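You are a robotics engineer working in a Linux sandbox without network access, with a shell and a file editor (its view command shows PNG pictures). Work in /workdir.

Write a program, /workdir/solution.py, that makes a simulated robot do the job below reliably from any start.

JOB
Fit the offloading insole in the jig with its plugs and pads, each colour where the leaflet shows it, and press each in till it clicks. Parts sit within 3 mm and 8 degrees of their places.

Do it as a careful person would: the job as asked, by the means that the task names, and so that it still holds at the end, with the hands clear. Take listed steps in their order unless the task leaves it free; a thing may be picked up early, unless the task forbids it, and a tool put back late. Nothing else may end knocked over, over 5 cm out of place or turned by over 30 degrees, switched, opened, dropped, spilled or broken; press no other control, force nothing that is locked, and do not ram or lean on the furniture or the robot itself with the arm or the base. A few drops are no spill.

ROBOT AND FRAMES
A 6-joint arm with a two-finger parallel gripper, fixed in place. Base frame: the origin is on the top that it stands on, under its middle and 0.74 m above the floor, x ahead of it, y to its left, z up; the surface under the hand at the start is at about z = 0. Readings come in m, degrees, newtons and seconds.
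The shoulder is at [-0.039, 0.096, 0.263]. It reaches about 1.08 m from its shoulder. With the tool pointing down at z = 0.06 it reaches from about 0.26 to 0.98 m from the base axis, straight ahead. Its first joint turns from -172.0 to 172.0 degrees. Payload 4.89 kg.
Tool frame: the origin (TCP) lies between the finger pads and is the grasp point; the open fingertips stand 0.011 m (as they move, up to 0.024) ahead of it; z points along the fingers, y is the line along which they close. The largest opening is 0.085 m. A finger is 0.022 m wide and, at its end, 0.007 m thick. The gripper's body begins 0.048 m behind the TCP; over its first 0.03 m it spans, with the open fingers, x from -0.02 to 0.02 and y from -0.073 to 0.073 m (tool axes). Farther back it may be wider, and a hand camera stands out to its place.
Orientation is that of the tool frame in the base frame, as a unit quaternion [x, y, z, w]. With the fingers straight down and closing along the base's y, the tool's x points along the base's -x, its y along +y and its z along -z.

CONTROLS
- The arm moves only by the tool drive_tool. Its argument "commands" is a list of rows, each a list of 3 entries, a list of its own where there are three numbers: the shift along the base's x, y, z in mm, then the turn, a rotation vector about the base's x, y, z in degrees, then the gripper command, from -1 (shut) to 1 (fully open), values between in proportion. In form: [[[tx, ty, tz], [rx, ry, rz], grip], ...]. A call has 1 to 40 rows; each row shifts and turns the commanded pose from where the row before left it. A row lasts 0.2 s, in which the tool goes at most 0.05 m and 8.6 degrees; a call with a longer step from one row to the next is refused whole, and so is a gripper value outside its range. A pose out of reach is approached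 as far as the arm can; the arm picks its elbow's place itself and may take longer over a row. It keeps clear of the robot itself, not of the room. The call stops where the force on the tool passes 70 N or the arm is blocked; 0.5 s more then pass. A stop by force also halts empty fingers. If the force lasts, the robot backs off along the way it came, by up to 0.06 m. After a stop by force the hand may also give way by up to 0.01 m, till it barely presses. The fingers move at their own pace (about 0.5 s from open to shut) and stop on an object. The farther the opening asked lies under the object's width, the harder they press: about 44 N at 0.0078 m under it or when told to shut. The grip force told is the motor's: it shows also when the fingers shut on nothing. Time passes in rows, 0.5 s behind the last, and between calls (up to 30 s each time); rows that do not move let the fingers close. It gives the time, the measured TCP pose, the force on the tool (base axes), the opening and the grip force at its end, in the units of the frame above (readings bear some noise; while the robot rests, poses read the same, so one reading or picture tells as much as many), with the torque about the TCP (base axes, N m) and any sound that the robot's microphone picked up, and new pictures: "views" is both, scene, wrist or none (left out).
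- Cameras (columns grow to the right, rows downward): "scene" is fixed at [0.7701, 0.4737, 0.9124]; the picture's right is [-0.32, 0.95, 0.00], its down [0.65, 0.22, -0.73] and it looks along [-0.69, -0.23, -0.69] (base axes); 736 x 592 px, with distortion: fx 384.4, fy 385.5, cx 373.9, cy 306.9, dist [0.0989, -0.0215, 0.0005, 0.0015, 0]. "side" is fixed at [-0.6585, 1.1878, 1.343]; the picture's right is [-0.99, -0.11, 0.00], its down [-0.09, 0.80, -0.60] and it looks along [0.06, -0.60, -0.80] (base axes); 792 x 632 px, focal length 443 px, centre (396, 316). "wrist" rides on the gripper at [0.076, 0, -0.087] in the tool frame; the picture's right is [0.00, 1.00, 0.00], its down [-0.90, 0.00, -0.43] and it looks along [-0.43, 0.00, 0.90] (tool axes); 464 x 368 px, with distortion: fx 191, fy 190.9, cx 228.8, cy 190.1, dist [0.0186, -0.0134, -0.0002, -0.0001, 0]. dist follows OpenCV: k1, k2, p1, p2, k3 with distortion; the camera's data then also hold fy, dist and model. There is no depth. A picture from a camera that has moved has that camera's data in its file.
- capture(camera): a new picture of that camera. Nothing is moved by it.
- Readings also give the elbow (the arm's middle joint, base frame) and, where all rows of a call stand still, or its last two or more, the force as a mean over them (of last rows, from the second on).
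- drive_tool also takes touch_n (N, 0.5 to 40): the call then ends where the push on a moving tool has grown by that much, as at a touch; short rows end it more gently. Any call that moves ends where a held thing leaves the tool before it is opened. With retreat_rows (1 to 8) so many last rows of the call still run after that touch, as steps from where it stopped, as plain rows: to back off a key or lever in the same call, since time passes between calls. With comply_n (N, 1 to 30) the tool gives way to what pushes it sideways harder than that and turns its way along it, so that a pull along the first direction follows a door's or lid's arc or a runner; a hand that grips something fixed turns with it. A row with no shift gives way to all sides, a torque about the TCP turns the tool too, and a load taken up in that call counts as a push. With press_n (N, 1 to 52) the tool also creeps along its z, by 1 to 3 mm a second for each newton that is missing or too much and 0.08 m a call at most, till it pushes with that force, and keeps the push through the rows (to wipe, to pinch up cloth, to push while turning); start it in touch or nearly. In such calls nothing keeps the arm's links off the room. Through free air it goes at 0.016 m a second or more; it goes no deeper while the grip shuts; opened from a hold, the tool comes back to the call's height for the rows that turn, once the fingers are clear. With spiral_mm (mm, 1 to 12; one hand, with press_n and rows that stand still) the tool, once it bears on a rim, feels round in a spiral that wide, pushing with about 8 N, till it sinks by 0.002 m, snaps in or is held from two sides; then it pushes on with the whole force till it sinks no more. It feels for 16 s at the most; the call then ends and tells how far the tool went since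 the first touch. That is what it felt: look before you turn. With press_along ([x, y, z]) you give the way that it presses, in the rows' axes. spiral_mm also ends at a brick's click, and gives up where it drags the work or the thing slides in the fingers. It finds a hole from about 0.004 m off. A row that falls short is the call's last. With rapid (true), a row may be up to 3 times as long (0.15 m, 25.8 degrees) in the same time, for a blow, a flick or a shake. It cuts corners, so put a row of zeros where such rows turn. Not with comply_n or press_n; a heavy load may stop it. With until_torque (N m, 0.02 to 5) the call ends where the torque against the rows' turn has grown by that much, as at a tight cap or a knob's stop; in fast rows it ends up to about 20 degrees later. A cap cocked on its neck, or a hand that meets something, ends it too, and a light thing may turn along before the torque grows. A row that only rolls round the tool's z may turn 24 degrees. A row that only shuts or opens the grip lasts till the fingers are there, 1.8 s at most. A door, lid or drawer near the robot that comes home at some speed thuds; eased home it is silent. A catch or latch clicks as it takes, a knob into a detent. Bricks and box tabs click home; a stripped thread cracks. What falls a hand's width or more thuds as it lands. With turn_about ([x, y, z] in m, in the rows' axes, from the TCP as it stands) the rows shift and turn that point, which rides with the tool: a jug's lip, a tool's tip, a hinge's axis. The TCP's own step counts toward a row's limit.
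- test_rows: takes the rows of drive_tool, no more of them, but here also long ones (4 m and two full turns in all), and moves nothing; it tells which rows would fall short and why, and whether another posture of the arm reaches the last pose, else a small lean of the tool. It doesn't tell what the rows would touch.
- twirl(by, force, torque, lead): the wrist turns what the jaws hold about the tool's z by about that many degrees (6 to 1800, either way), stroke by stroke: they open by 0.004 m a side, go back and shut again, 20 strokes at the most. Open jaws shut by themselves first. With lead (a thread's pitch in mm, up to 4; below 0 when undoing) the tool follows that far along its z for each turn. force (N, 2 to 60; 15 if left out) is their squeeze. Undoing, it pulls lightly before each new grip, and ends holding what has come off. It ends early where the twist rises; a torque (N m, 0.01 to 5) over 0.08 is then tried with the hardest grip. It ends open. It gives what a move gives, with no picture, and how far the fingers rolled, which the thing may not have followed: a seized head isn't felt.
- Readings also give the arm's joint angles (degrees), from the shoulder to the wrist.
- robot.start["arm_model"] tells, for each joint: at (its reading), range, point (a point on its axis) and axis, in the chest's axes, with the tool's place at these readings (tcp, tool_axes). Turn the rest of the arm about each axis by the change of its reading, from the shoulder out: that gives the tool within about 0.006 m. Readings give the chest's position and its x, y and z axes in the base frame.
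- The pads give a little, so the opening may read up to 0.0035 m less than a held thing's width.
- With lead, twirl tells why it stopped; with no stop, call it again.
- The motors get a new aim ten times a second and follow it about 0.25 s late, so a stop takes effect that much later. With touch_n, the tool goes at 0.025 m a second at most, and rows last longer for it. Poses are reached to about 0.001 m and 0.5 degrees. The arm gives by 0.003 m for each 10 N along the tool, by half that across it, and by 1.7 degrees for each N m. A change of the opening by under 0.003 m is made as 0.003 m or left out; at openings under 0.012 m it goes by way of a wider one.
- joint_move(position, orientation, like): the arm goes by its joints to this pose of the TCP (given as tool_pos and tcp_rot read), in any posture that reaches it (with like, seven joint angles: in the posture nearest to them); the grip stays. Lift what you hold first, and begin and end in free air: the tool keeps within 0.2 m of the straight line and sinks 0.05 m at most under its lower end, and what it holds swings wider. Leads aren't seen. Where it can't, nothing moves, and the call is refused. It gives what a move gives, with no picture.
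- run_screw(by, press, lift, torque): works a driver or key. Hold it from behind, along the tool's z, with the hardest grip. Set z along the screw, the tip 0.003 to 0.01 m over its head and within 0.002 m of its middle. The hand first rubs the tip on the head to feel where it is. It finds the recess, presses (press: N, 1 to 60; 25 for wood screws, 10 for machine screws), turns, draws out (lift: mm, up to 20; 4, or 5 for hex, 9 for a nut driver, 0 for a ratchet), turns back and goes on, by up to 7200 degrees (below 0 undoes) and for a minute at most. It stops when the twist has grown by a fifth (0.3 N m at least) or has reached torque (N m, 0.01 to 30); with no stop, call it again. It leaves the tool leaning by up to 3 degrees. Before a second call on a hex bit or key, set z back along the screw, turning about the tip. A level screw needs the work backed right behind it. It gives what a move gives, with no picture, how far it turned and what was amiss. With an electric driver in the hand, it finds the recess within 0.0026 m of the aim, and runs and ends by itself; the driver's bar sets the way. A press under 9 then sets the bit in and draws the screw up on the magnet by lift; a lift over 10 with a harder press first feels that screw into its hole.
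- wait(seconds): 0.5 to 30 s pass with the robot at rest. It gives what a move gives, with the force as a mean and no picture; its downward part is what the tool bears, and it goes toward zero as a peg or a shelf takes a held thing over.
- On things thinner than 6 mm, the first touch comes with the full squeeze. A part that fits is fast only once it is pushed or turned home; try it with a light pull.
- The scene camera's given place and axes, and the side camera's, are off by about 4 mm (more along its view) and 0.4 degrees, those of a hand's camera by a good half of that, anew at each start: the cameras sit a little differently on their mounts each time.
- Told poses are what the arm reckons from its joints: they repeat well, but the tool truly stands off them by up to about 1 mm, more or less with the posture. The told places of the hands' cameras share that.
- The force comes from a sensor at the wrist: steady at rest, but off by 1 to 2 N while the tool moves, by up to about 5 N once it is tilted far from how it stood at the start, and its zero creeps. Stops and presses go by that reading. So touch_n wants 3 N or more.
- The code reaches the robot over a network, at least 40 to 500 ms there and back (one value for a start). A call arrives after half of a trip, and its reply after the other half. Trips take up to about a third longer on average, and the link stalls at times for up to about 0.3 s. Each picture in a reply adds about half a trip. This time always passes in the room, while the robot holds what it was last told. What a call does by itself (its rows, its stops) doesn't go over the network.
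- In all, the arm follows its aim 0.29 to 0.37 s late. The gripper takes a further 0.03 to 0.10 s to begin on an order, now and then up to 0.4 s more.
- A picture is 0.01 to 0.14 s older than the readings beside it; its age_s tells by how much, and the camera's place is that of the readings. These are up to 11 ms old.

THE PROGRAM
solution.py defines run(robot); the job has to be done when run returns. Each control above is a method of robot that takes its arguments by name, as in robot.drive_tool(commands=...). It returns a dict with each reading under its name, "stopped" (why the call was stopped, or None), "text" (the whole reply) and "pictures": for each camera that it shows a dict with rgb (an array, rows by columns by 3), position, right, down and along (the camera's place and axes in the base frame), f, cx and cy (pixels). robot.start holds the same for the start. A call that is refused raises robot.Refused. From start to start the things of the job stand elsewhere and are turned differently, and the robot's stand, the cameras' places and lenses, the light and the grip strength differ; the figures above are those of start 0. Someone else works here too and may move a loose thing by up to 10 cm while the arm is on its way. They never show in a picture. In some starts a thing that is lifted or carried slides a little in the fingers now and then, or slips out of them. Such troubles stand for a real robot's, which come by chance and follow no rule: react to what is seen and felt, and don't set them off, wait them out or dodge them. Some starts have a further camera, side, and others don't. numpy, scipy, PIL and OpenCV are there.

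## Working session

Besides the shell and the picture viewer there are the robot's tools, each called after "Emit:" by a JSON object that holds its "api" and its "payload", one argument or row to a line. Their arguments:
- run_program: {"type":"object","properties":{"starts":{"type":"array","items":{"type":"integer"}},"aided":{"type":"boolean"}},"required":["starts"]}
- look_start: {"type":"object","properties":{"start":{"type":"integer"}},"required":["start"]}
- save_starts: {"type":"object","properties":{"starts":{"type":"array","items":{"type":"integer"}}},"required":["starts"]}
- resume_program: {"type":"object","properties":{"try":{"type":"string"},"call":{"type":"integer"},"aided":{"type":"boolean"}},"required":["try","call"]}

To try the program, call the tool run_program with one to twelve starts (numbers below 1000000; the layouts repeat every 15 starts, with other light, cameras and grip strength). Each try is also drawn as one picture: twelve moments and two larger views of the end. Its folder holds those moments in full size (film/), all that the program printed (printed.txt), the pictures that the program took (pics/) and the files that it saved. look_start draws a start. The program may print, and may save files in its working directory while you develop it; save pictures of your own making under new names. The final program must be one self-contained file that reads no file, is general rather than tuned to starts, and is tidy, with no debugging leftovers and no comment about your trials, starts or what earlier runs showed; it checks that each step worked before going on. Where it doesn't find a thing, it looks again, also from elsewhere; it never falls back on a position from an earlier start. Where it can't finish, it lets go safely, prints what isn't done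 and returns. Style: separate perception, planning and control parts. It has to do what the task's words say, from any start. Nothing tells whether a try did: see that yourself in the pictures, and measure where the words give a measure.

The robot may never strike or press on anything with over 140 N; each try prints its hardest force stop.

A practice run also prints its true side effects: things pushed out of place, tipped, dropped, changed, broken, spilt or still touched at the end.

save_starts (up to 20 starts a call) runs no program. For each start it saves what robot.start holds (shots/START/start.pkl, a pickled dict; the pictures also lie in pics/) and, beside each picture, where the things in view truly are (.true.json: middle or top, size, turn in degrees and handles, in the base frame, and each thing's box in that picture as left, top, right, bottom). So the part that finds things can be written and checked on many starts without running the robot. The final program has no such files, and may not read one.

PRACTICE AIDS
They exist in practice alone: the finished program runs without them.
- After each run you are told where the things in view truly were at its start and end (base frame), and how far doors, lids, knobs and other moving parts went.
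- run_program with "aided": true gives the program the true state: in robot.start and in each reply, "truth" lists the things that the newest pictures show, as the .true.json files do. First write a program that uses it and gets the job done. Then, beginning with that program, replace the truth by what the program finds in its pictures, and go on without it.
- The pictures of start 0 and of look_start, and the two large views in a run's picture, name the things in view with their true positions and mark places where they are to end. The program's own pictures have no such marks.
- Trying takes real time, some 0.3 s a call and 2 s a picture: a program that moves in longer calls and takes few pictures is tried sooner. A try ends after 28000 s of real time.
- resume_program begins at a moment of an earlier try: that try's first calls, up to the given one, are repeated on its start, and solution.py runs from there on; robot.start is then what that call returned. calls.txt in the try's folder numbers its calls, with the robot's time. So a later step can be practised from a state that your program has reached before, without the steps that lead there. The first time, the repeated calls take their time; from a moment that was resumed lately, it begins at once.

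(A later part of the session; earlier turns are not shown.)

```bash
        heading = Pose(lean.T @ tool.R @ FINGERS_DOWN).yaw
        solution = self.kinematics.solve(tool, flipped)
        if solution is not None:
            wound = solution[0][0] - solution[0][5] + 180 * flipped
            heading = wound + wrap(heading - wound)
        return np.r_[tool.p, heading, rotvec(lean)[:2]]

    def route(self, start, goal, stance):
        """Tool poses, a row apart, that lead clear of everything to the goal; None if there are none."""
        a, b = self.coordinates(start, stance.flipped), self.coordinates(goal, stance.flipped)
        ends = [(pose.p, max(self.clearance(pose, stance), -0.02) - 2 * MM) for pose in (start, goal)]

        def clear(pose):
            need = min(self.MARGIN, *(gap + 0.15 * np.linalg.norm(pose.p - end) for end, gap in ends))
            return self.clearance(pose, stance) > need

        for corners in self.detours(a, b, start.R[:, 2], goal.R[:, 2]):
            path = [pose for first, second in zip(corners, corners[1:]) for pose in leg(first, second)]
            if all(map(clear, path[::3])) and all(map(clear, path)):
                return path
        return None

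    def detours(self, a, b, a_axis, b_axis):
        """Corner lists from a to b: straight, then raised, drawn back, or swung round the base."""
        if np.linalg.norm(a[:3] - b[:3]) < 0.14 or min(a[2], b[2]) > self.TRAVEL_HEIGHT:
            yield [a, b]
        centre = self.kinematics.origin[:2]
        for height, back, radius in itertools.product((self.TRAVEL_HEIGHT, 0.13, 0.2, 0.36), (0, 0.09),
                                                      (None, 0.33, 0.45)):
            first, last = a - np.r_[back * a_axis, 0, 0, 0], b - np.r_[back * b_axis, 0, 0, 0]
            up, down = first.copy(), last.copy()
            up[2], down[2] = max(first[2], height), max(last[2], height)
            between = np.linspace(up, down, 5 if radius else 0)
            if radius:
                bearings = np.linspace(*(np.arctan2(*(end[:2] - centre)[::-1]) for end in (up, down)), 5)
                between[:, :2] = centre + radius * np.c_[np.cos(bearings), np.sin(bearings)]
            yield [a, first, up, *between, down, last, b]

    def flip_places(self, tool):
        """Poses with room all round for turning the wrist over, the handiest first."""
        places = []
        for bearing, radius in itertools.product(range(-110, 120, 10), (0.34, 0.4)):
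            point = self.kinematics.origin * [1, 1, 0] + turn("z", bearing) @ [radius, 0, 0.18]
            place = Pose(hand_down(bearing + 70), point)
            if self.insole.inv()(point)[1] < 0.1 and all(
                    self.clearance(place, Stance(flipped)) > self.MARGIN for flipped in (False, True)):
                room = min(self.wall_distance(point[None] + 0.05 * UP)[0], 0.3)
                places.append((0.15 * np.linalg.norm(point - tool.p) - room, place))
        return [place for _, place in sorted(places, key=lambda entry: entry[0])]


def leg(a, b):
    """Poses a row apart between two sets of coordinates."""
    d = b - a
    rows = max(np.linalg.norm(d[:3]) / 0.04, (abs(d[3]) + np.hypot(d[4], d[5])) / 7.5)
    return [Pose(from_rotvec([*c[4:], 0]) @ hand_down(c[3]), c[:3])
            for c in np.linspace(a, b, int(np.ceil(rows - 1e-3)) + 1)[1:]]


def viewpoints(point, distance, slant, mount, heading, firm_heading=False, taken=()):
    """Tool poses that show a point above the fingers in the picture, with their costs.

    The line of sight should be slant degrees off the vertical and unlike those already taken.
    """
    options = []
    for swing, tilt, side in itertools.product(range(-150, 181, 30), range(-30, 46, 15), (-32, 0, 32)):
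        R = hand_down(heading + swing) @ turn("y", -tilt)
        sight = R @ mount.R @ unit([np.tan(np.radians(side)), -0.4, 1])
        cost = abs(angle_between(sight, -UP) - slant) / 6 + abs(tilt) / 25
        cost += abs(swing) / 15 + abs(side) / 16 if firm_heading else abs(swing) / 70
        cost += sum(max(0.0, 45 - angle_between(sight, other)) / 6 for other in taken)
        for stretch in (1, 1.2, 1.5, 2):
            tool = Pose(R, point - sight * distance * stretch - R @ mount.p)
            options.append((cost + 9 * np.log(stretch), tool))
    return options
E
cat > src/32_grasp.py <<'E'


# ======================================================================================
# Planning: grasps
# ======================================================================================

APPROACH = 0.03
HOVER = 0.016
FITTING_BITE = 1 * MM


@dataclass
class Grip:
    """Two opposite places on a part's wall; a firm grip has a jaw flat on a side."""
    across: np.ndarray
    middle: np.ndarray
    width: float
    firm: bool

    def tool(self, roll=0, offset=0.0, bite=0.0):
        """The tool in the part's frame, rolled about the jaws' line, its tips a bite past the middle."""
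        z = turn(self.across, roll) @ -UP
        x = np.cross(self.across, z)
        return Pose(np.c_[x, self.across, z], self.middle - offset * x + (bite - fingertip_reach(self.width)) * z)


@functools.lru_cache(maxsize=None)
def grips_of(shape):
    sides = np.roll(shape.outline, -1, axis=0) - shape.outline
    normals = np.round(np.degrees(np.arctan2(-sides[:, 0], sides[:, 1])), 2)
    grips = []
    for bearing in np.unique(np.r_[normals, normals + 180, np.arange(0, 360, 15)] % 360):
        along, across, _ = turn("z", bearing - 90).T
        t, s = shape.outline @ along[:2], shape.outline @ across[:2]
        faces = [t[s > s.max() - 0.05 * MM], t[s < s.min() + 0.05 * MM]]
        low, high = max(face.min() for face in faces), min(face.max() for face in faces)
        firm = low < high + 0.5 * MM and max(map(len, faces)) > 1
        if low - high < min(0.012, 0.35 * np.ptp(s)):
            slack = max(0.0, 5 * MM - abs(high - low) / 2) if firm else 0.0
            at = (low + high) / 2 + np.clip(shape.centroid @ along - (low + high) / 2, -slack, slack)
            grips.append(Grip(across, at * along + (s.max() + s.min()) / 2 * across + shape.centre, np.ptp(s), firm))
    return grips


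def free_gap(terrain, tool, width, bites=(0.0,)):
    """For each further advance of the tool, the widest room beside the part that the fingers have."""
    gaps = np.zeros(len(bites))
    for gap in (2.5 * MM, 5 * MM):
        section = [(y, 0) for y in np.linspace(0, gap + FINGER_THICKNESS, 5)] + [(gap + 0.014, 0.012), (0, 0.015)]
        skin = np.array([(x, side * (width / 2 + y), fingertip_reach(width) - z) for y, z in section
                         for x in np.linspace(-FINGER_WIDTH / 2, FINGER_WIDTH / 2, 5) for side in (-1, 1)])
        points = tool(skin) + np.multiply.outer(bites, tool.R[:, 2])[:, None]
        gaps[(points[..., 2] - terrain.under(points)).min(axis=1) > 1 * MM] = gap
    return gaps


def backed_off(tool, distance=APPROACH):
    return tool.shifted(-distance * tool.R[:, 2])


@dataclass
class Plan:
    """Where to take a part and where to bring it; hold is the part's pose in the tool's frame."""
    pick: Pose
    drop: Pose
    hold: Pose
    width: float
    stance: Stance


def workable(room, tool, stance):
    return all(room.clearance(pose, stance, working=True) > 3 * MM for pose in (tool, backed_off(tool)))


def plan_fitting(part, socket, room, tool_now, flipped):
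    """A straight grip from above on an upright part that also reaches its socket, or None."""
    mouth, narrowest = socket.mouth(room.insole), min(grip.width for grip in grips_of(part.shape))
    heading = lambda tool: room.coordinates(tool, flipped)[3]
    options = []
    for grip in grips_of(part.shape):
        grasp = grip.tool(bite=FITTING_BITE)
        pick = part.pose @ grasp
        gap = free_gap(part.terrain, pick, grip.width)[0]
        stance = Stance(flipped, grip.width + 2 * gap)
        if grip.firm and grip.width < 1.12 * narrowest and gap and workable(room, pick, stance):
            for equivalent in part.shape.equivalents():
                drop = mouth @ equivalent @ grasp
                behind_camera = np.linalg.norm((drop([0.08, 0, 0]) - room.insole.p)[:2])
                cost = (abs(heading(pick) - heading(tool_now)) / 200 + abs(heading(drop) - heading(pick)) / 100
                        + behind_camera / 0.08 + (grip.width - narrowest - gap) / MM)
                options.append((cost, Plan(pick, drop, (equivalent @ grasp).inv() @ equivalent, grip.width, stance)))
    options.sort(key=lambda option: option[0])
    return next((plan for _, plan in options if workable(room, plan.drop, plan.stance)), None)


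def best_release(shape, hold, width):
    """The tool's tilt that leaves a held part most nearly upright: cost, tilt and the tool's height."""
    tilts = np.arange(-60, 26, 5)
    ups = -np.c_[np.sin(np.radians(tilts)), np.zeros(len(tilts)), np.cos(np.radians(tilts))]
    lean = np.degrees(np.arccos(np.clip(ups @ hold.R[:, 2], -1, 1)))
    heights = hold(shape.points) @ ups.T
    lowest = np.minimum(heights.min(axis=0), (finger_corners(width) @ ups.T).min(axis=0) - MM)
    fall = heights.min(axis=0) - lowest
    on_long_side = np.ptp(heights, axis=0) < 1.3 * min(grip.width for grip in grips_of(shape))
    outcome = np.minimum.reduce([np.where(lean < 32, lean / 10, 99),
                                 np.where(on_long_side, 12 + np.abs(lean - 85) / 5, 99), 24 + (180 - lean) / 8])
    costs = outcome + fall / (1.5 * MM) + 99 * (fall > 5 * MM) + np.abs(tilts) / 40
    k = np.argmin(costs)
    return costs[k], tilts[k], -lowest[k]


def awkward_grasps(part):
    """Grasps on a part however it lies, each with the best way to put it down; the best first."""
    bites = np.arange(4, -3.1, -1) * MM
    contact = np.linspace(-4.5, 4.5, 10) * MM
    options = []
    for grip, roll in itertools.product(grips_of(part.shape), range(-180, 180, 10)):
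        axes = (part.pose @ grip.tool(roll)).R
        lean, list_, dip = angle_between(axes[:, 2], -UP), *np.degrees(np.arcsin([abs(axes[2, 1]), -axes[2, 0]]))
        if lean > 62 or list_ > 38 or dip > 35:
            continue
        for offset in (-6 * MM, -3 * MM, 0, 3 * MM, 6 * MM):
            gaps = np.minimum(free_gap(part.terrain, part.pose @ grip.tool(roll, offset), grip.width, bites),
                              (MAX_OPENING - grip.width) / 2)
            for k in np.flatnonzero(gaps)[:3:2]:
                grasp = grip.tool(roll, offset, bites[k])
                line = grasp.inv()(grip.middle + np.outer(contact, UP))
                held = np.sum((np.abs(line[:, 0]) < FINGER_WIDTH / 2) & (line[:, 2] < fingertip_reach(grip.width)))
                if held >= 2:
                    cost, tilt, height = best_release(part.shape, grasp.inv(), grip.width)
                    cost += (max(0, 7 - held) * 0.8 + max(0, 2 - bites[k] / MM) * 0.6 + lean / 40 + list_ / 15
                             + 1.0 * (not grip.firm) + abs(offset) / 0.012 + (5 * MM - gaps[k]) / 0.002)
                    options.append((cost, grasp, grip.width, gaps[k], tilt, height))
    return sorted((option for option in options if option[0] < 90), key=lambda option: option[0])


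def plan_release(room, spots, hold, shape, tilt, height, tool_now, stance):
    """The tool pose that puts a held part down on the first of the spots that it can reach."""
    heading = room.coordinates(tool_now, stance.flipped)[3]
    for spot, swing in itertools.product(spots, sorted(range(-150, 181, 30), key=abs)):
        R = hand_down(heading + swing) @ turn("y", -tilt)
        drop = Pose(R, spot - R @ hold(shape.centre) * [1, 1, 0] + height * UP)
        if room.clearance(drop, stance, working=True) > 6 * MM and workable(room, drop, stance):
            return drop
    return None


def plan_moving(part, room, spots, postures, tried):
    """A plan that brings a part to a free spot, as nearly upright as one grip can; or None."""
    options = [(option[0] + 2.5 * rank, flipped, *option[1:])
               for option in awkward_grasps(part) for rank, flipped in enumerate(postures)]
    for _, flipped, grasp, width, gap, tilt, height in sorted(options, key=lambda option: option[0]):
        pick, stance = part.pose @ grasp, Stance(flipped, width + 2 * gap)
        new = all(np.linalg.norm(pick.step_from(other) / [1, 1, 1, 2, 2, 2]) > 12 for other in tried)
        if new and workable(room, pick, stance):
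            drop = plan_release(room, spots, grasp.inv(), part.shape, tilt, height, pick, stance)
            if drop is not None:
                return Plan(pick, drop, grasp.inv(), width, stance)
    return None
E
cat > src/40_arm.py <<'E'


# ======================================================================================
# Control: the arm
# ======================================================================================

class Setback(Exception):
    """A move didn't work out; the step can be tried afresh."""


class Unfinished(Exception):
    """A step can't be done."""


class Arm:
    """The robot's moves and senses in terms of poses."""

    def __init__(self, robot):
        self.robot = robot
        self.room = Room(Kinematics(robot.start))
        self.asked = MAX_OPENING
        self.clicks = 0
        self.camera_offset = Pose()
        self.mounts = []
        self.read(robot.start)
        self.hand_view(robot.start["pictures"]["wrist"])

    def read(self, reading):
        self.reading = reading
        self.tool = Pose(Rotation.from_quat(reading["tcp_rot"]).as_matrix(), reading["tool_pos"])
        self.opening = reading["gripper_width"]
        self.flipped = reading["joint angles"][5] < 0
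        self.clicks += any(line.startswith("heard") and ("snap" in line or "click" in line)
                           for line in reading["text"].splitlines())

    @property
    def mount(self):
        """The hand camera's told pose in the tool's frame, averaged over the readings' noise."""
        return self.mounts[0].nudged(np.mean([mount.step_from(self.mounts[0]) for mount in self.mounts], axis=0))

    def hand_view(self, picture):
        view = View(picture)
        self.mounts.append(self.tool.inv() @ view.told)
        self.tool = view.tool = view.told @ self.mount.inv()
        view.camera, view.opening = view.told @ self.camera_offset, self.opening
        return view

    def look(self):
        return self.hand_view(self.robot.capture(camera="wrist")["pictures"]["wrist"])

    def drive(self, steps, **options):
        """Runs steps (mm and degrees) as rows; tells whether they ran without a stop."""
        grip = float(np.clip(2 * self.asked / MAX_OPENING - 1, -1, 1))
        rows = [[list(map(float, step[:3])), list(map(float, step[3:])), grip] for step in steps]
        for first in range(0, len(rows), 40):
            self.read(self.robot.drive_tool(commands=rows[first:first + 40], **options))
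            if self.reading["stopped"]:
                return False
        return True

    def steps_to(self, goal, length, start=None):
        step = goal.step_from(start or self.tool)
        count = int(max(np.linalg.norm(step[:3]) * MM / length, np.linalg.norm(step[3:]) / 7.5)) + 1
        return [step / count] * count

    def line(self, goal, length=0.02):
        return self.drive(self.steps_to(goal, length))

    def feel(self, goal, slow=6 * MM, force=4):
        """Goes straight to a goal, the last stretch slowly; tells how far short a touch stopped it."""
        way = unit(goal.p - self.tool.p)
        near = goal.shifted(-way * min(slow, np.linalg.norm(goal.p - self.tool.p) / 2))
        if self.drive(self.steps_to(near, 4 * MM) + self.steps_to(goal, 1 * MM, near), touch_n=force):
            return 0.0
        return max(0.0, (goal.p - self.tool.p) @ way)

    def grip(self, opening):
        self.asked = opening
        self.drive([np.zeros(6)])

    def holds(self, width):
        return abs(self.opening - width) < 3 * MM and self.reading["finger_force"] > 4

    def follow(self, path):
        steps = [b.step_from(a) for a, b in zip([self.tool] + path, path)]
        if not self.drive(steps) or (path and np.linalg.norm(self.tool.p - path[-1].p) > 5 * MM):
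            raise Setback(f"the arm didn't get there ({self.reading['stopped']})")

    def go(self, goal, opening=None):
        """Goes by a clear route, with the jaws as they are or set to an opening on the way."""
        self.asked = self.asked if opening is None else opening
        path = self.room.route(self.tool, goal, Stance(self.flipped, max(self.asked, self.opening)))
        if path is None:
            raise Setback("there is no clear route")
        self.follow(path)

    def set_posture(self, flipped):
        """Turns the wrist over, with an empty hand and in free air, if it isn't that way yet."""
        if flipped == self.flipped:
            return
        for place in self.room.flip_places(self.tool)[:9:2]:
            angles = self.room.kinematics.solve(place, flipped)[0]
            self.go(place, REST_OPENING)
            try:
                self.read(self.robot.joint_move(position=place.p.tolist(), like=np.insert(angles, 2, 0).tolist(),
                                                orientation=Rotation.from_matrix(place.R).as_quat().tolist()))
            except self.robot.Refused:
                continue
            if flipped == self.flipped:
                return
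        raise Setback("the wrist didn't turn over")

    def view(self, point, distance, slant=0, heading=None, taken=()):
        """Brings the hand camera to the best free viewpoint of a point and takes a picture."""
        mount, failures = self.mount @ self.camera_offset, 0
        now = self.room.coordinates(self.tool, self.flipped)[3]
        options = viewpoints(point, distance, slant, mount, now if heading is None else heading,
                             heading is not None, taken)
        options = [(cost + 12 * (flipped != self.flipped), flipped, tool)
                   for cost, tool in options for flipped in (False, True)]
        for _, flipped, tool in sorted(options, key=lambda option: option[0]):
            if (self.room.clearance(tool, Stance(flipped)) > Room.MARGIN
                    and self.room.in_line_of_sight(tool(mount.p), point)):
                try:
                    self.set_posture(flipped)
                    self.go(tool, REST_OPENING)
                    return self.look()
                except Setback:
                    failures += 1
                    if failures > 5:
                        break
        raise Setback("there is no free viewpoint")
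E
cat > src/42_job.py <<'E'


# ======================================================================================
# Control: finding the kit and its parts
# ======================================================================================

class Scout:
    """Moves the hand camera about and keeps track of where everything is."""

    def __init__(self, arm):
        self.arm, self.room = arm, arm.room
        self.palette = None
        self.sightings = []
        self.false_leads = []
        self.spots = []
        self.filled = []

    def rough_insoles(self):
        """Likely poses of the insole: from the first pictures, then from a sweep of the hand camera."""
        for name, picture in sorted(self.arm.robot.start["pictures"].items()):
            view = View(picture)
            if name == "wrist":
                view.tool, view.opening = self.arm.tool, self.arm.opening
            yield search_insole(view)
        for bearing in (0, 45, 90, -45, -90):
            self.room.insole = self.room.leaflet = None
            self.arm.line(Pose(self.arm.tool.R, [*self.arm.tool.p[:2], 0.36]))
            self.arm.go(Pose(hand_down(bearing), turn("z", bearing) @ [0.5, 0, 0.36]), REST_OPENING)
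            yield search_insole(self.arm.look())

    def find_insole(self):
        for score, insole in self.rough_insoles():
            if score > 0.4:
                self.room.insole, self.room.leaflet_play = insole, 0.03
                self.room.leaflet = insole @ Pose(p=[0.01, 0.21, -INSOLE_TOP])
                if self.measure_insole():
                    return
        raise Unfinished("the insole was not found")

    def measure_insole(self):
        """Views the insole from all sides, which also calibrates the camera's mount and colours."""
        score, insole = search_insole(self.arm.view(self.room.insole.p, 0.24), self.room.insole.p[:2], 0.3, 3 * MM)
        if score < 0.4:
            return False
        self.room.insole = insole
        views, fits = [], []
        for swing in (90, 0, -90, 180, 45, -135):
            view = self.arm.view(insole.p, 0.16, 5, insole.yaw + swing)
            fit, share = fit_insole(view, insole, [6, 6, 6, 1, 1, 3], hidden=view.hand_mask(), reaches=(10, 6, 4, 2, 1.5))
            if share > 0.7:
                views.append(view)
                fits.append(fit)
            if len(views) == 4:
                break
        if len(views) < 3:
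            return False
        self.arm.camera_offset, self.room.insole = calibrate(views, fits, fits[0].pose)
        for view in views:
            view.camera = view.told @ self.arm.camera_offset
        self.palette = Palette(insole_colour(views, self.room.insole))
        self.spots += [spot for view in views for spot in free_spots(view, self.palette, self.room.insole)]
        return True

    def read_leaflet(self):
        """The sockets with their colours, in the order of the leaflet's steps."""
        for distance, slant, aside in ((0.17, 35, 0), (0.24, 40, -0.04), (0.14, 50, 0), (0.3, 30, 0.04), (0.12, 30, 0)):
            guess = self.room.leaflet
            view = self.arm.view(guess(on_plan([0, 0]) + [aside, 0, 0] + 0.0 * UP), distance, slant, guess.yaw + 90)
            leaflet = locate_leaflet(view, self.palette, guess)
            if leaflet is not None:
                self.room.leaflet, self.room.leaflet_play = leaflet, 3 * MM
                colours = read_colours(view, self.palette, leaflet)
                if colours is not None:
                    return sorted(colours.items(), key=lambda step: STEP_ORDER.index(step[1]))
        raise Unfinished("the leaflet could not be read")

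    def note(self, view):
        """Replaces what was known of the area in view by what this picture shows."""
        insole = self.room.insole
        seated = [socket.mouth(insole)(socket.shape.points - POCKET_DEPTH * UP) for socket in self.filled]
        hidden = view.hand_mask() | view.fill([leaflet_solid(self.room.leaflet)] + seated, 1)
        fresh = sight_parts(view, self.palette, hidden)
        for sighting in fresh:
            x, y, _ = insole.inv()(sighting.position)
            by_the_stops = -0.02 < cv2.pointPolygonTest(np.float32(INSOLE_EDGE), (x, y), True) < 0.004
            sighting.doubt += 2 * (by_the_stops and sighting.colour in ("yellow", "orange"))
            sighting.doubt += 10 * (max(0, abs(x) - 0.55) + max(0, abs(y - 0.03) - 0.2))
        fresh = [sighting for sighting in fresh if sighting.doubt < 3]

        def outdated(old):
            around = old.position + 0.025 * np.array([[1, 1, 0], [1, -1, 0], [-1, 1, 0], [-1, -1, 0]])
            return (well_seen(view, around) & (view.look_up(around, hidden)[0] == 0)).all() or any(
                new.colour == old.colour and np.linalg.norm(new.position - old.position) < 0.02 for new in fresh)
        self.keep([old for old in self.sightings if not outdated(old)] + fresh)
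        return fresh

    def keep(self, sightings):
        self.sightings = sightings
        self.room.parts = np.array([[*s.position[:2], SHAPE_OF[s.colour].radius + 4 * MM, 0.032]
                                    for s in sightings if s.doubt < 1.5]).reshape(-1, 4)

    def survey(self, places, distance, swing=0):
        for x, y in places:
            try:
                view = self.arm.view(self.room.insole([x, y, 0]), distance, 5, self.room.insole.yaw + swing)
            except Setback:
                continue
            self.note(view)
            self.spots += free_spots(view, self.palette, self.room.insole)
            self.room.heaps = np.vstack([self.room.heaps, find_heaps(view, self.palette, self.room.insole)])

    def survey_boards(self):
        self.survey([(0.24, 0.04), (0.42, 0.04), (-0.24, 0.04), (-0.42, 0.04)], 0.29)

    def leads(self, colour, near):
        """The sightings of a colour that are still worth a closer look, the likeliest first."""
        def doubt(sighting):
            return sighting.doubt + sum(name == colour and np.linalg.norm(place - sighting.position) < 0.015
                                        for name, place in self.false_leads)
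        leads = [sighting for sighting in self.sightings if sighting.colour == colour and doubt(sighting) < 3]
        return sorted(leads, key=lambda s: max(doubt(s), 0.5) + min(np.linalg.norm(s.position - near), 0.5) * 3)

    def search(self, colour, near):
        """The best lead for a colour; looks further and further afield until there is one."""
        x, y, _ = self.room.insole.inv()(near)
        sweeps = [([(x, min(y, 0.12))], 0.29, 180)]
        sweeps += [([(along, 0.03)], 0.29, 180) for along in sorted((-0.45, -0.23, 0, 0.23, 0.45), key=lambda a: abs(a - x))]
        sweeps += [([(along, across)], 0.22, swing) for across, swing in ((0.17, 90), (-0.15, -90))
                   for along in (-0.55, -0.33, -0.11, 0.11, 0.33, 0.55)]
        for sweep in sweeps:
            leads = self.leads(colour, near)
            if leads and leads[0].doubt < 1.5:
                break
            self.survey(*sweep)
        leads = self.leads(colour, near)
        if not leads:
            raise Unfinished(f"no {colour} part was found")
        return leads[0]

    def measure(self, lead):
        """Looks at a lead from several sides and returns the part that lies there."""
        colour, shape = lead.colour, SHAPE_OF[lead.colour]
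        view = self.arm.view(lead.position, 0.18)
        self.keep([sighting for sighting in self.sightings if sighting is not lead])
        fresh = [sighting for sighting in self.note(view) if sighting.colour == colour]
        target = min(fresh, key=lambda s: np.linalg.norm(s.position - lead.position) + 0.02 * s.doubt, default=None)
        if target is None or np.linalg.norm(target.position - lead.position) > 0.05:
            self.false_leads.append((colour, lead.position))
            raise Setback(f"the {colour} part isn't where it was")

        outlines = [Outline(target.blob, view.hand_mask())]
        close_up = 0.045 + 2.2 * shape.radius
        for distance, slant in ((0.12, 33), (0.12, 33), (close_up, 33) if shape.flat_top else (0.12, 40)):
            self.add_outline(outlines, distance, slant)
        fit = fit_part(shape, outlines)
        lowest = fit.pose(shape.points)[:, 2].min()
        if fit.misfit > 1.6 or not -4 * MM < lowest < INSOLE_TOP + 8 * MM:
            self.false_leads.append((colour, target.position))
            raise Setback(f"what was seen doesn't match the {colour} part")

        pose, known = fit.pose, True
        if shape.flat_top:
            evidence = right_way_up(shape, pose, outlines[-1])
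            while abs(evidence) < 0.6 and len(outlines) < 7:
                self.add_outline(outlines, close_up, 33)
                evidence += right_way_up(shape, pose, outlines[-1])
            pose, known = (pose if evidence > -0.1 else shape.overturned(pose)), evidence != 0
        self.keep([sighting for sighting in self.sightings if sighting is not target])
        terrain = Terrain(target, self.sightings, self.palette, self.room.insole, pose.p)
        return Part(colour, shape, pose, terrain, known)

    def add_outline(self, outlines, distance, slant):
        blobs = [outline.blob for outline in outlines]
        middle = triangulate(blobs)
        view = self.arm.view(middle, distance, slant, taken=[middle - blob.view.camera.p for blob in blobs[-2:]])
        pixel, scale = view.project(middle), view.focal[0] / np.linalg.norm(middle - view.camera.p)
        shape = SHAPE_OF[blobs[0].colour]
        near = [blob for blob in find_blobs(view, self.palette, blobs[0].colour, view.hand_mask(),
                                            0.15 * shape.area * scale ** 2)
                if np.linalg.norm(blob.pixel - pixel) < 0.025 * scale]
        if not near:
            self.false_leads.append((blobs[0].colour, middle))
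            raise Setback(f"the {blobs[0].colour} part is out of sight")
        outlines.append(Outline(min(near, key=lambda blob: np.linalg.norm(blob.pixel - pixel)), view.hand_mask()))

    def spots_for(self, part_position, socket):
        """Free spots from which the socket can be reached in one posture, the handiest first."""
        goal = socket.mouth(self.room.insole).p
        postures = set(self.room.postures_at(goal))
        spots = [spot for spot in np.unique(np.round(self.spots, 4), axis=0).reshape(-1, 3)
                 if all(np.linalg.norm(spot[:2] - post[:2]) > post[2] + 0.06 for post in self.room.parts)]
        spots.sort(key=lambda spot: np.linalg.norm(spot - goal) + np.linalg.norm(spot - part_position))
        return [spot for spot in spots if postures & set(self.room.postures_at(spot))]


# ======================================================================================
# Control: the job
# ======================================================================================

class Fitter:
    """Takes the parts to their sockets and presses them home."""

    ATTEMPTS = 14
    SQUEEZE = 4 * MM
    MOST_FORCE = 48

    def __init__(self, arm, scout):
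        self.arm, self.scout, self.room = arm, scout, arm.room
        self.in_hand = None

    def fit(self, socket, colour):
        """Fits one part; one that lies awkwardly is first put down upright on a free spot."""
        near, tried = socket.mouth(self.room.insole).p, []
        for _ in range(self.ATTEMPTS):
            try:
                lead = self.scout.search(colour, near)
                near = lead.position
                self.arm.set_posture(self.postures(lead.position, socket)[0])
                part = self.scout.measure(lead)
                plan = plan_fitting(part, socket, self.room, self.arm.tool, self.arm.flipped) if part.upright else None
                if plan is not None:
                    self.take(part, plan)
                    self.insert(socket, plan)
                    return self.press(socket, plan)
                plan = plan_moving(part, self.room, self.scout.spots_for(part.position, socket),
                                   (self.arm.flipped, not self.arm.flipped), tried)
                if plan is None:
                    raise Setback(f"there is no room to grip the {colour} part")
                tried.append(plan.pick)
                self.take(part, plan)
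                near = self.put_down(plan.drop)
            except Setback as setback:
                print(f"{socket.name}: {setback}; trying again")
                near = self.recover(socket, near)
        raise Unfinished(f"the {colour} part could not be fitted")

    def postures(self, position, socket):
        """Both wrist postures, first the one that reaches a part and, if it can, its socket too."""
        at_part, at_socket = (self.room.postures_at(p) for p in (position, socket.mouth(self.room.insole).p))
        return sorted((False, True), key=lambda flipped: (
            flipped not in at_part, flipped not in at_socket if at_part else flipped, flipped != self.arm.flipped))

    def take(self, part, plan):
        arm = self.arm
        arm.set_posture(plan.stance.flipped)
        self.scout.keep(self.scout.sightings + [Sighting(part.colour, part.position)])
        arm.go(backed_off(plan.pick), plan.stance.opening)
        if arm.feel(plan.pick, force=5) < 2 * MM:
            arm.grip(plan.width - self.SQUEEZE)
        if not arm.holds(plan.width):
            arm.grip(plan.stance.opening)
            arm.line(backed_off(plan.pick))
            raise Setback(f"the {part.colour} part wasn't gripped")
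        self.scout.keep(self.scout.sightings[:-1])
        self.in_hand = (part, plan)
        arm.line(backed_off(plan.pick), 0.01)
        self.check_hold()

    def check_hold(self):
        part, plan = self.in_hand
        if not self.arm.holds(plan.width):
            raise Setback(f"the {part.colour} part slipped")

    def put_down(self, drop):
        """Lowers the held part till it touches, lets go, and tells where it lies."""
        arm, (part, plan) = self.arm, self.in_hand
        arm.go(drop.shifted(APPROACH * UP))
        arm.feel(drop.shifted(-0.5 * MM * UP), 12 * MM, 3)
        place = arm.tool(plan.hold(part.shape.centre))
        self.let_go(plan.width + 10 * MM)
        arm.line(backed_off(arm.tool, 0.02).shifted(0.02 * UP), 0.01)
        self.scout.keep(self.scout.sightings + [Sighting(part.colour, place)])
        return place

    def let_go(self, opening):
        self.arm.grip(min(opening, MAX_OPENING))
        self.in_hand = None

    def recover(self, socket, near):
        """Frees the hand after a setback and tells where to look for the part next."""
        if self.in_hand is None:
            return near
        arm, (part, plan) = self.arm, self.in_hand
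        if arm.reading["finger_force"] < 4:
            self.in_hand = None
            place = np.r_[arm.tool([0, 0, 0.024])[:2], LYING_HEIGHT]
            self.scout.keep(self.scout.sightings + [Sighting(part.colour, place)])
            return place
        _, tilt, height = best_release(part.shape, plan.hold, plan.width)
        drop = plan_release(self.room, self.scout.spots_for(arm.tool.p, socket), plan.hold, part.shape, tilt,
                            height - 2 * MM, arm.tool, plan.stance)
        try:
            return self.put_down(drop or plan.pick)
        except Setback:
            if arm.reading["finger_force"] < 4:
                return self.recover(socket, near)
            return self.put_down(plan.pick)

    def aim(self, socket, plan):
        """From a picture of both, the tool pose that puts the held part in its socket's mouth."""
        view, shape = self.arm.look(), socket.shape
        expected = view.tool @ plan.hold
        empty = [other for other in SOCKETS if other not in self.scout.filled]
        hidden = view.hand_mask() | view.fill([expected(shape.points)], 6)
        insole, share = fit_insole(view, self.room.insole, [2, 2, 2, 0.1, 0.1, 0.3], empty, hidden)
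        if share < 0.6:
            raise Setback("the insole isn't where it was")
        held, seen = fit_held(view, shape, expected, insole.pose)
        slip = (view.tool.inv() @ held.pose).step_from(plan.hold)
        if seen < 6 or held.misfit > 1.6 or np.abs(slip[:3]).max() > 2.2 or np.abs(slip[3:5]).max() > 3:
            raise Setback("the part has shifted in the fingers")
        mouth = socket.mouth(insole.pose)
        spin = turn("z", wrap(mouth.yaw - held.pose.yaw, 360 / shape.symmetry))
        return Pose(spin @ view.tool.R, mouth.p + spin @ (view.tool.p - held.pose.p))

    def insert(self, socket, plan):
        """Lowers the held part into the mouth of its pocket, feeling round for it, and lets go."""
        arm = self.arm
        arm.go(plan.drop.shifted(HOVER * UP))
        self.check_hold()
        mouth = self.aim(socket, plan)
        for x, y in ((0, 0), (0.8, 0), (-0.8, 0), (0, 0.7), (0, -0.7), (1.5, 0), (-1.5, 0)):
            aim = mouth.shifted(mouth.R @ [x * MM, y * MM, 0])
            arm.line(aim.shifted(3 * MM * UP), 0.01)
            short = arm.feel(aim.shifted(-2.8 * MM * UP), force=3.5)
            self.check_hold()
            if short < 1.5 * MM:
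                self.let_go(plan.width + 6 * MM)
                return
        arm.line(mouth.shifted(HOVER * UP))
        raise Setback("the part doesn't enter its pocket")

    def press(self, socket, plan):
        """Presses the part with the shut fingertips, harder by degrees; tells whether it clicked."""
        arm, shape, clicks = self.arm, socket.shape, self.arm.clicks
        loose_top = shape.height - POCKET_DEPTH + 2 * MM
        over = arm.tool((plan.hold @ Pose(p=shape.centroid)).p)
        top = Pose(arm.tool.R, [*over[:2], INSOLE_TOP + loose_top + fingertip_reach(0)])
        arm.line(arm.tool.shifted((shape.height + 3 * MM) * UP), 0.008)
        arm.asked = 0.0
        arm.drive(arm.steps_to(top.shifted(0.012 * UP), 0.008) + [np.zeros(6)] * 2)
        rest = arm.reading["force"][2]
        if arm.feel(top.shifted(-5 * MM * UP), 10 * MM, 5) > 8.5 * MM:
            arm.line(top.shifted(0.03 * UP))
            self.scout.keep(self.scout.sightings + [Sighting(plan.colour, over)])
            raise Setback("the part lies askew on its pocket")
        for _ in range(8):
            force = arm.reading["force"][2] - rest
            if arm.clicks > clicks or force > self.MOST_FORCE - 3:
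                break
            arm.drive([np.r_[0, 0, -0.3 * min(12, self.MOST_FORCE - force) / 2, 0, 0, 0]] * 2)
        arm.drive([np.r_[0, 0, 12, 0, 0, 0]] * 4)
        self.scout.filled.append(socket)
        return arm.clicks > clicks


def run(robot):
    arm = Arm(robot)
    scout = Scout(arm)
    fitter = Fitter(arm, scout)
    undone = [socket.name for socket in SOCKETS]
    try:
        scout.find_insole()
        steps = scout.read_leaflet()
        scout.survey_boards()
        for socket, colour in steps:
            if fitter.fit(socket, colour):
                undone.remove(socket.name)
                print(f"{socket.name}: {colour} part clicked in")
            else:
                print(f"{socket.name}: {colour} part pressed, but no click was heard")
    except (Unfinished, Setback, robot.Refused) as reason:
        print(f"Stopped: {reason}")
    arm.line(arm.tool.shifted(max(0.0, 0.15 - arm.tool.p[2]) * UP))
    print("Not done: " + ", ".join(undone) if undone else "All parts are fitted.")
E
sed -i 's/Sighting(plan.colour, over)/Sighting(colour, over)/; s/def press(self, socket, plan)/def press(self, socket, colour, plan)/; s/self.press(socket, plan)/self.press(socket, colour, plan)/' src/42_job.py
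cat > dev/debug.py <<'E'


# ---- development tracing -----------------------------------------------------------
import pickle as _pickle, time as _time, traceback as _tb, sys as _sys
np.set_printoptions(precision=2, suppress=True, linewidth=200)
_LOG = []; _A = []
def _say(*a): print(f"[{_A[0].reading['time']:6.1f} #{len(_LOG):3d}]", *a)
def _wrap(owner, name, after):
    f = owner[name] if isinstance(owner, dict) else getattr(owner, name)
    def g(*a, **k):
        r = f(*a, **k); after(r, *a, **k); return r
    if isinstance(owner, dict): owner[name] = g
    else: setattr(owner, name, g)
G = globals()
_init = Arm.__init__
def _i(self, robot): _A.append(self); _init(self, robot)
Arm.__init__ = _i
_look = Arm.look
def _l(self):
    r = self.robot.capture(camera="wrist"); pic = r["pictures"]["wrist"]; v = self.hand_view(pic)
    _LOG.append(dict(tag=_sys._getframe(2 if _sys._getframe(1).f_code.co_name == 'view' else 1).f_code.co_name, pic=pic, p=v.tool.p, R=v.tool.R, w=v.opening, cam=(v.camera.R, v.camera.p), q=self.reading['joint angles'], truth=r.get('truth')))
    return v
Arm.look = _l
_META = {}
def _cal(r, *a): _say('calibrate', (_A[0].mount @ r[0]).step_from(_A[0].mount), r[1].p / MM, round(r[1].yaw, 2)); _META['insole'] = (r[1].R, r[1].p)
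_wrap(G, 'calibrate', _cal)
_wrap(G, 'insole_colour', lambda r, *a: (_say('white', r), _META.update(white=r)))
_wrap(G, 'search_insole', lambda r, *a: _say('search', round(r[0], 2), r[1].p, round(r[1].yaw)))
_wrap(G, 'locate_leaflet', lambda r, *a: _say('leaflet', r and (r.p / MM, round(r.yaw, 1))))
_wrap(G, 'read_colours', lambda r, *a: _say('colours', r and list(r.values())[:6]))
_wrap(Scout, 'survey_boards', lambda r, s: _say('sightings', ' '.join(f"{x.colour}({x.position[0]:.3f},{x.position[1]:.3f})d{x.doubt:.1f}" for x in s.sightings), 'spots', len(s.spots), 'heaps', len(s.room.heaps)))
_wrap(G, 'fit_part', lambda r, sh, o: _say('fit', o[0].blob.colour, r.pose(sh.centre) / MM, 'yaw %.1f tilt %.1f misfit %.2f low %.1f' % (r.pose.yaw, r.pose.tilt, r.misfit, r.pose(sh.points)[:, 2].min() / MM)))
_wrap(G, 'right_way_up', lambda r, sh, p, o: _say('  way up %.2f at %.3f' % (r, np.linalg.norm(o.view.camera.p - p(sh.centre)))))
def _d(t): return f"{t.p/MM} lean {angle_between(t.R[:,2],-UP):.0f} dip {np.degrees(np.arcsin(-t.R[2,0])):.0f} head {Pose(t.R@FINGERS_DOWN).yaw:.0f}"
_wrap(G, 'plan_fitting', lambda r, *a: r or _say('  no direct plan'))
_wrap(G, 'plan_moving', lambda r, part, *a: _say('  move', r and f"{_d(r.pick)} -> {_d(r.drop)} w {r.width/MM:.1f} open {r.stance.opening/MM:.1f} flipped {r.stance.flipped} hold {r.hold(part.shape.centre)/MM} result tilt {(r.drop@r.hold).tilt:.0f}"))
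_wrap(G, 'fit_held', lambda r, v, sh, e, i: _say('  held', (v.tool.inv() @ r[0].pose).step_from(v.tool.inv() @ e), 'misfit %.2f seen %d' % (r[0].misfit, r[1]), 'insole', i.step_from(_A[0].room.insole)[[0, 1, 2, 5]]))
_wrap(Arm, 'feel', lambda r, s, *a, **k: (r or _sys._getframe(2).f_code.co_name == 'insert') and _say('  feel in', _sys._getframe(2).f_code.co_name, 'short %.1f' % (r / MM), s.reading['force']))
_wrap(Arm, 'grip', lambda r, s, w: _sys._getframe(2).f_code.co_name == 'take' and _say('  grip asked %.1f reads %.1f force %.0f' % (w / MM, s.opening / MM, s.reading['finger_force'])))
def _rd(r, s, reading):
    h = [l for l in reading['text'].splitlines() if l.startswith('heard')]
    st = reading['stopped']
    if h: _say('  ', h, reading['force'], 'z %.1f' % (reading['tool_pos'][2] / MM))
    if st and 'as much as was asked' not in st: _say('  STOP', st, reading['tool_pos'], reading['joint angles'])
_wrap(Arm, 'read', _rd)
_sp = Arm.set_posture
def _s(self, f):
    if f != self.flipped: _say('flip to', f)
    _sp(self, f)
Arm.set_posture = _s
_run = run
def run(robot):
    t = _time.process_time()
    try: _run(robot)
    except Exception: print(_tb.format_exc())
    _say('end; cpu %.0f' % (_time.process_time() - t))
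    for l in _LOG: l['meta'] = _META
    _pickle.dump(_LOG, open('log.pkl', 'wb'))
E
cat > dev/build.sh <<'E'
#!/bin/bash
# build.sh [final]
cd /workdir
cat src/*.py > dev/lib.py
if [ "$1" = final ]; then cp dev/lib.py solution.py; else cat dev/lib.py dev/debug.py $2 > solution.py; fi
python -m py_compile solution.py
E
chmod +x dev/build.sh; dev/build.sh; cat > dev/t_kin.py <<'E'
from lib import *
import pickle,time
np.set_printoptions(precision=2,suppress=True,linewidth=250)
st=pickle.load(open('shots/14/start.pkl','rb')); K=Kinematics(st); room=Room(K)
print(K.wrist,K.hand,K.offset)
for run_ in('004_start10','006_start14'):
    log=pickle.load(open(f'runs/{run_}/log.pkl','rb'))
    print(max(np.abs(K.solve(Pose(l['R'],l['p']),False)[0]-np.array(l['q'])[[0,1,3,4,5,6]]).max() for l in log))
print(K.solve(Pose(hand_down(20),[.42,.2,.15]),True)[0])
for c,sh in SHAPE_OF.items():
    G=grips_of(sh); print(c,len(G),[(round(np.degrees(np.arctan2(g.across[1],g.across[0]))),round(g.width/MM,1),(g.middle[:2]-sh.centroid[:2])/MM) for g in G if g.firm and g.across[1]>0 and g.width<1.12*min(x.width for x in G)][:4])
room.insole=level([.222,.23,.023],-90); room.leaflet=level([.438,.215,0],-90)
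t=time.time(); print([(s.name,room.postures_at(s.mouth(room.insole).p)) for s in SOCKETS],time.time()-t)
print([p.p for p in room.flip_places(Pose(p=[.3,.3,.1]))[:5]])
E
python dev/t_kin.py
```

```text
0.09993963000000006 0.24204408 0.13402793999999998
0.2394686215605759
0.21632019461615926
[ 10.04  26.39 103.57 -50.04 -90.   170.04]
red 24 [(30, np.float64(14.0), array([-0., -0.])), (90, np.float64(14.0), array([ 0., -0.])), (150, np.float64(14.0), array([ 0., -0.]))]
yellow 24 [(30, np.float64(14.0), array([-0., -0.])), (90, np.float64(14.0), array([ 0., -0.])), (150, np.float64(14.0), array([ 0., -0.]))]
blue 24 [(30, np.float64(14.0), array([-0., -0.])), (90, np.float64(14.0), array([ 0., -0.])), (150, np.float64(14.0), array([ 0., -0.]))]
pink 48 [(8, np.float64(35.7), array([0., 0.])), (23, np.float64(35.7), array([0., 0.])), (38, np.float64(35.7), array([0., 0.])), (53, np.float64(35.7), array([0., 0.]))]
purple 8 [(80, np.float64(18.7), array([-17.83,   1.92]))]
green 12 [(85, np.float64(23.9), array([8.36, 1.26])), (100, np.float64(23.6), array([ 7.23, -0.5 ]))]
orange 12 [(147, np.float64(15.0), array([3.28, 6.21])), (153, np.float64(15.0), array([3.82, 5.97]))]
teal 24 [(77, np.float64(27.3), array([0.32, 1.37])), (105, np.float64(27.0), array([2.32, 0.23])), (124, np.float64(27.9), array([ 0.86, -1.28]))]
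[('big toe', [True]), ('first ball', [True]), ('second ball', [True]), ('third ball', [True]), ('fourth ball', [True]), ('fifth ball', [True]), ('heel', [False, True]), ('side wedge', [True]), ('arch', [False, True]), ('toe bar', []), ('forefoot dome', [True])] 0.13260889053344727
[array([0.13, 0.39, 0.18]), array([0.2 , 0.38, 0.18]), array([0.06, 0.4 , 0.18]), array([0.26, 0.35, 0.18]), array([-0.01,  0.39,  0.18])]
```

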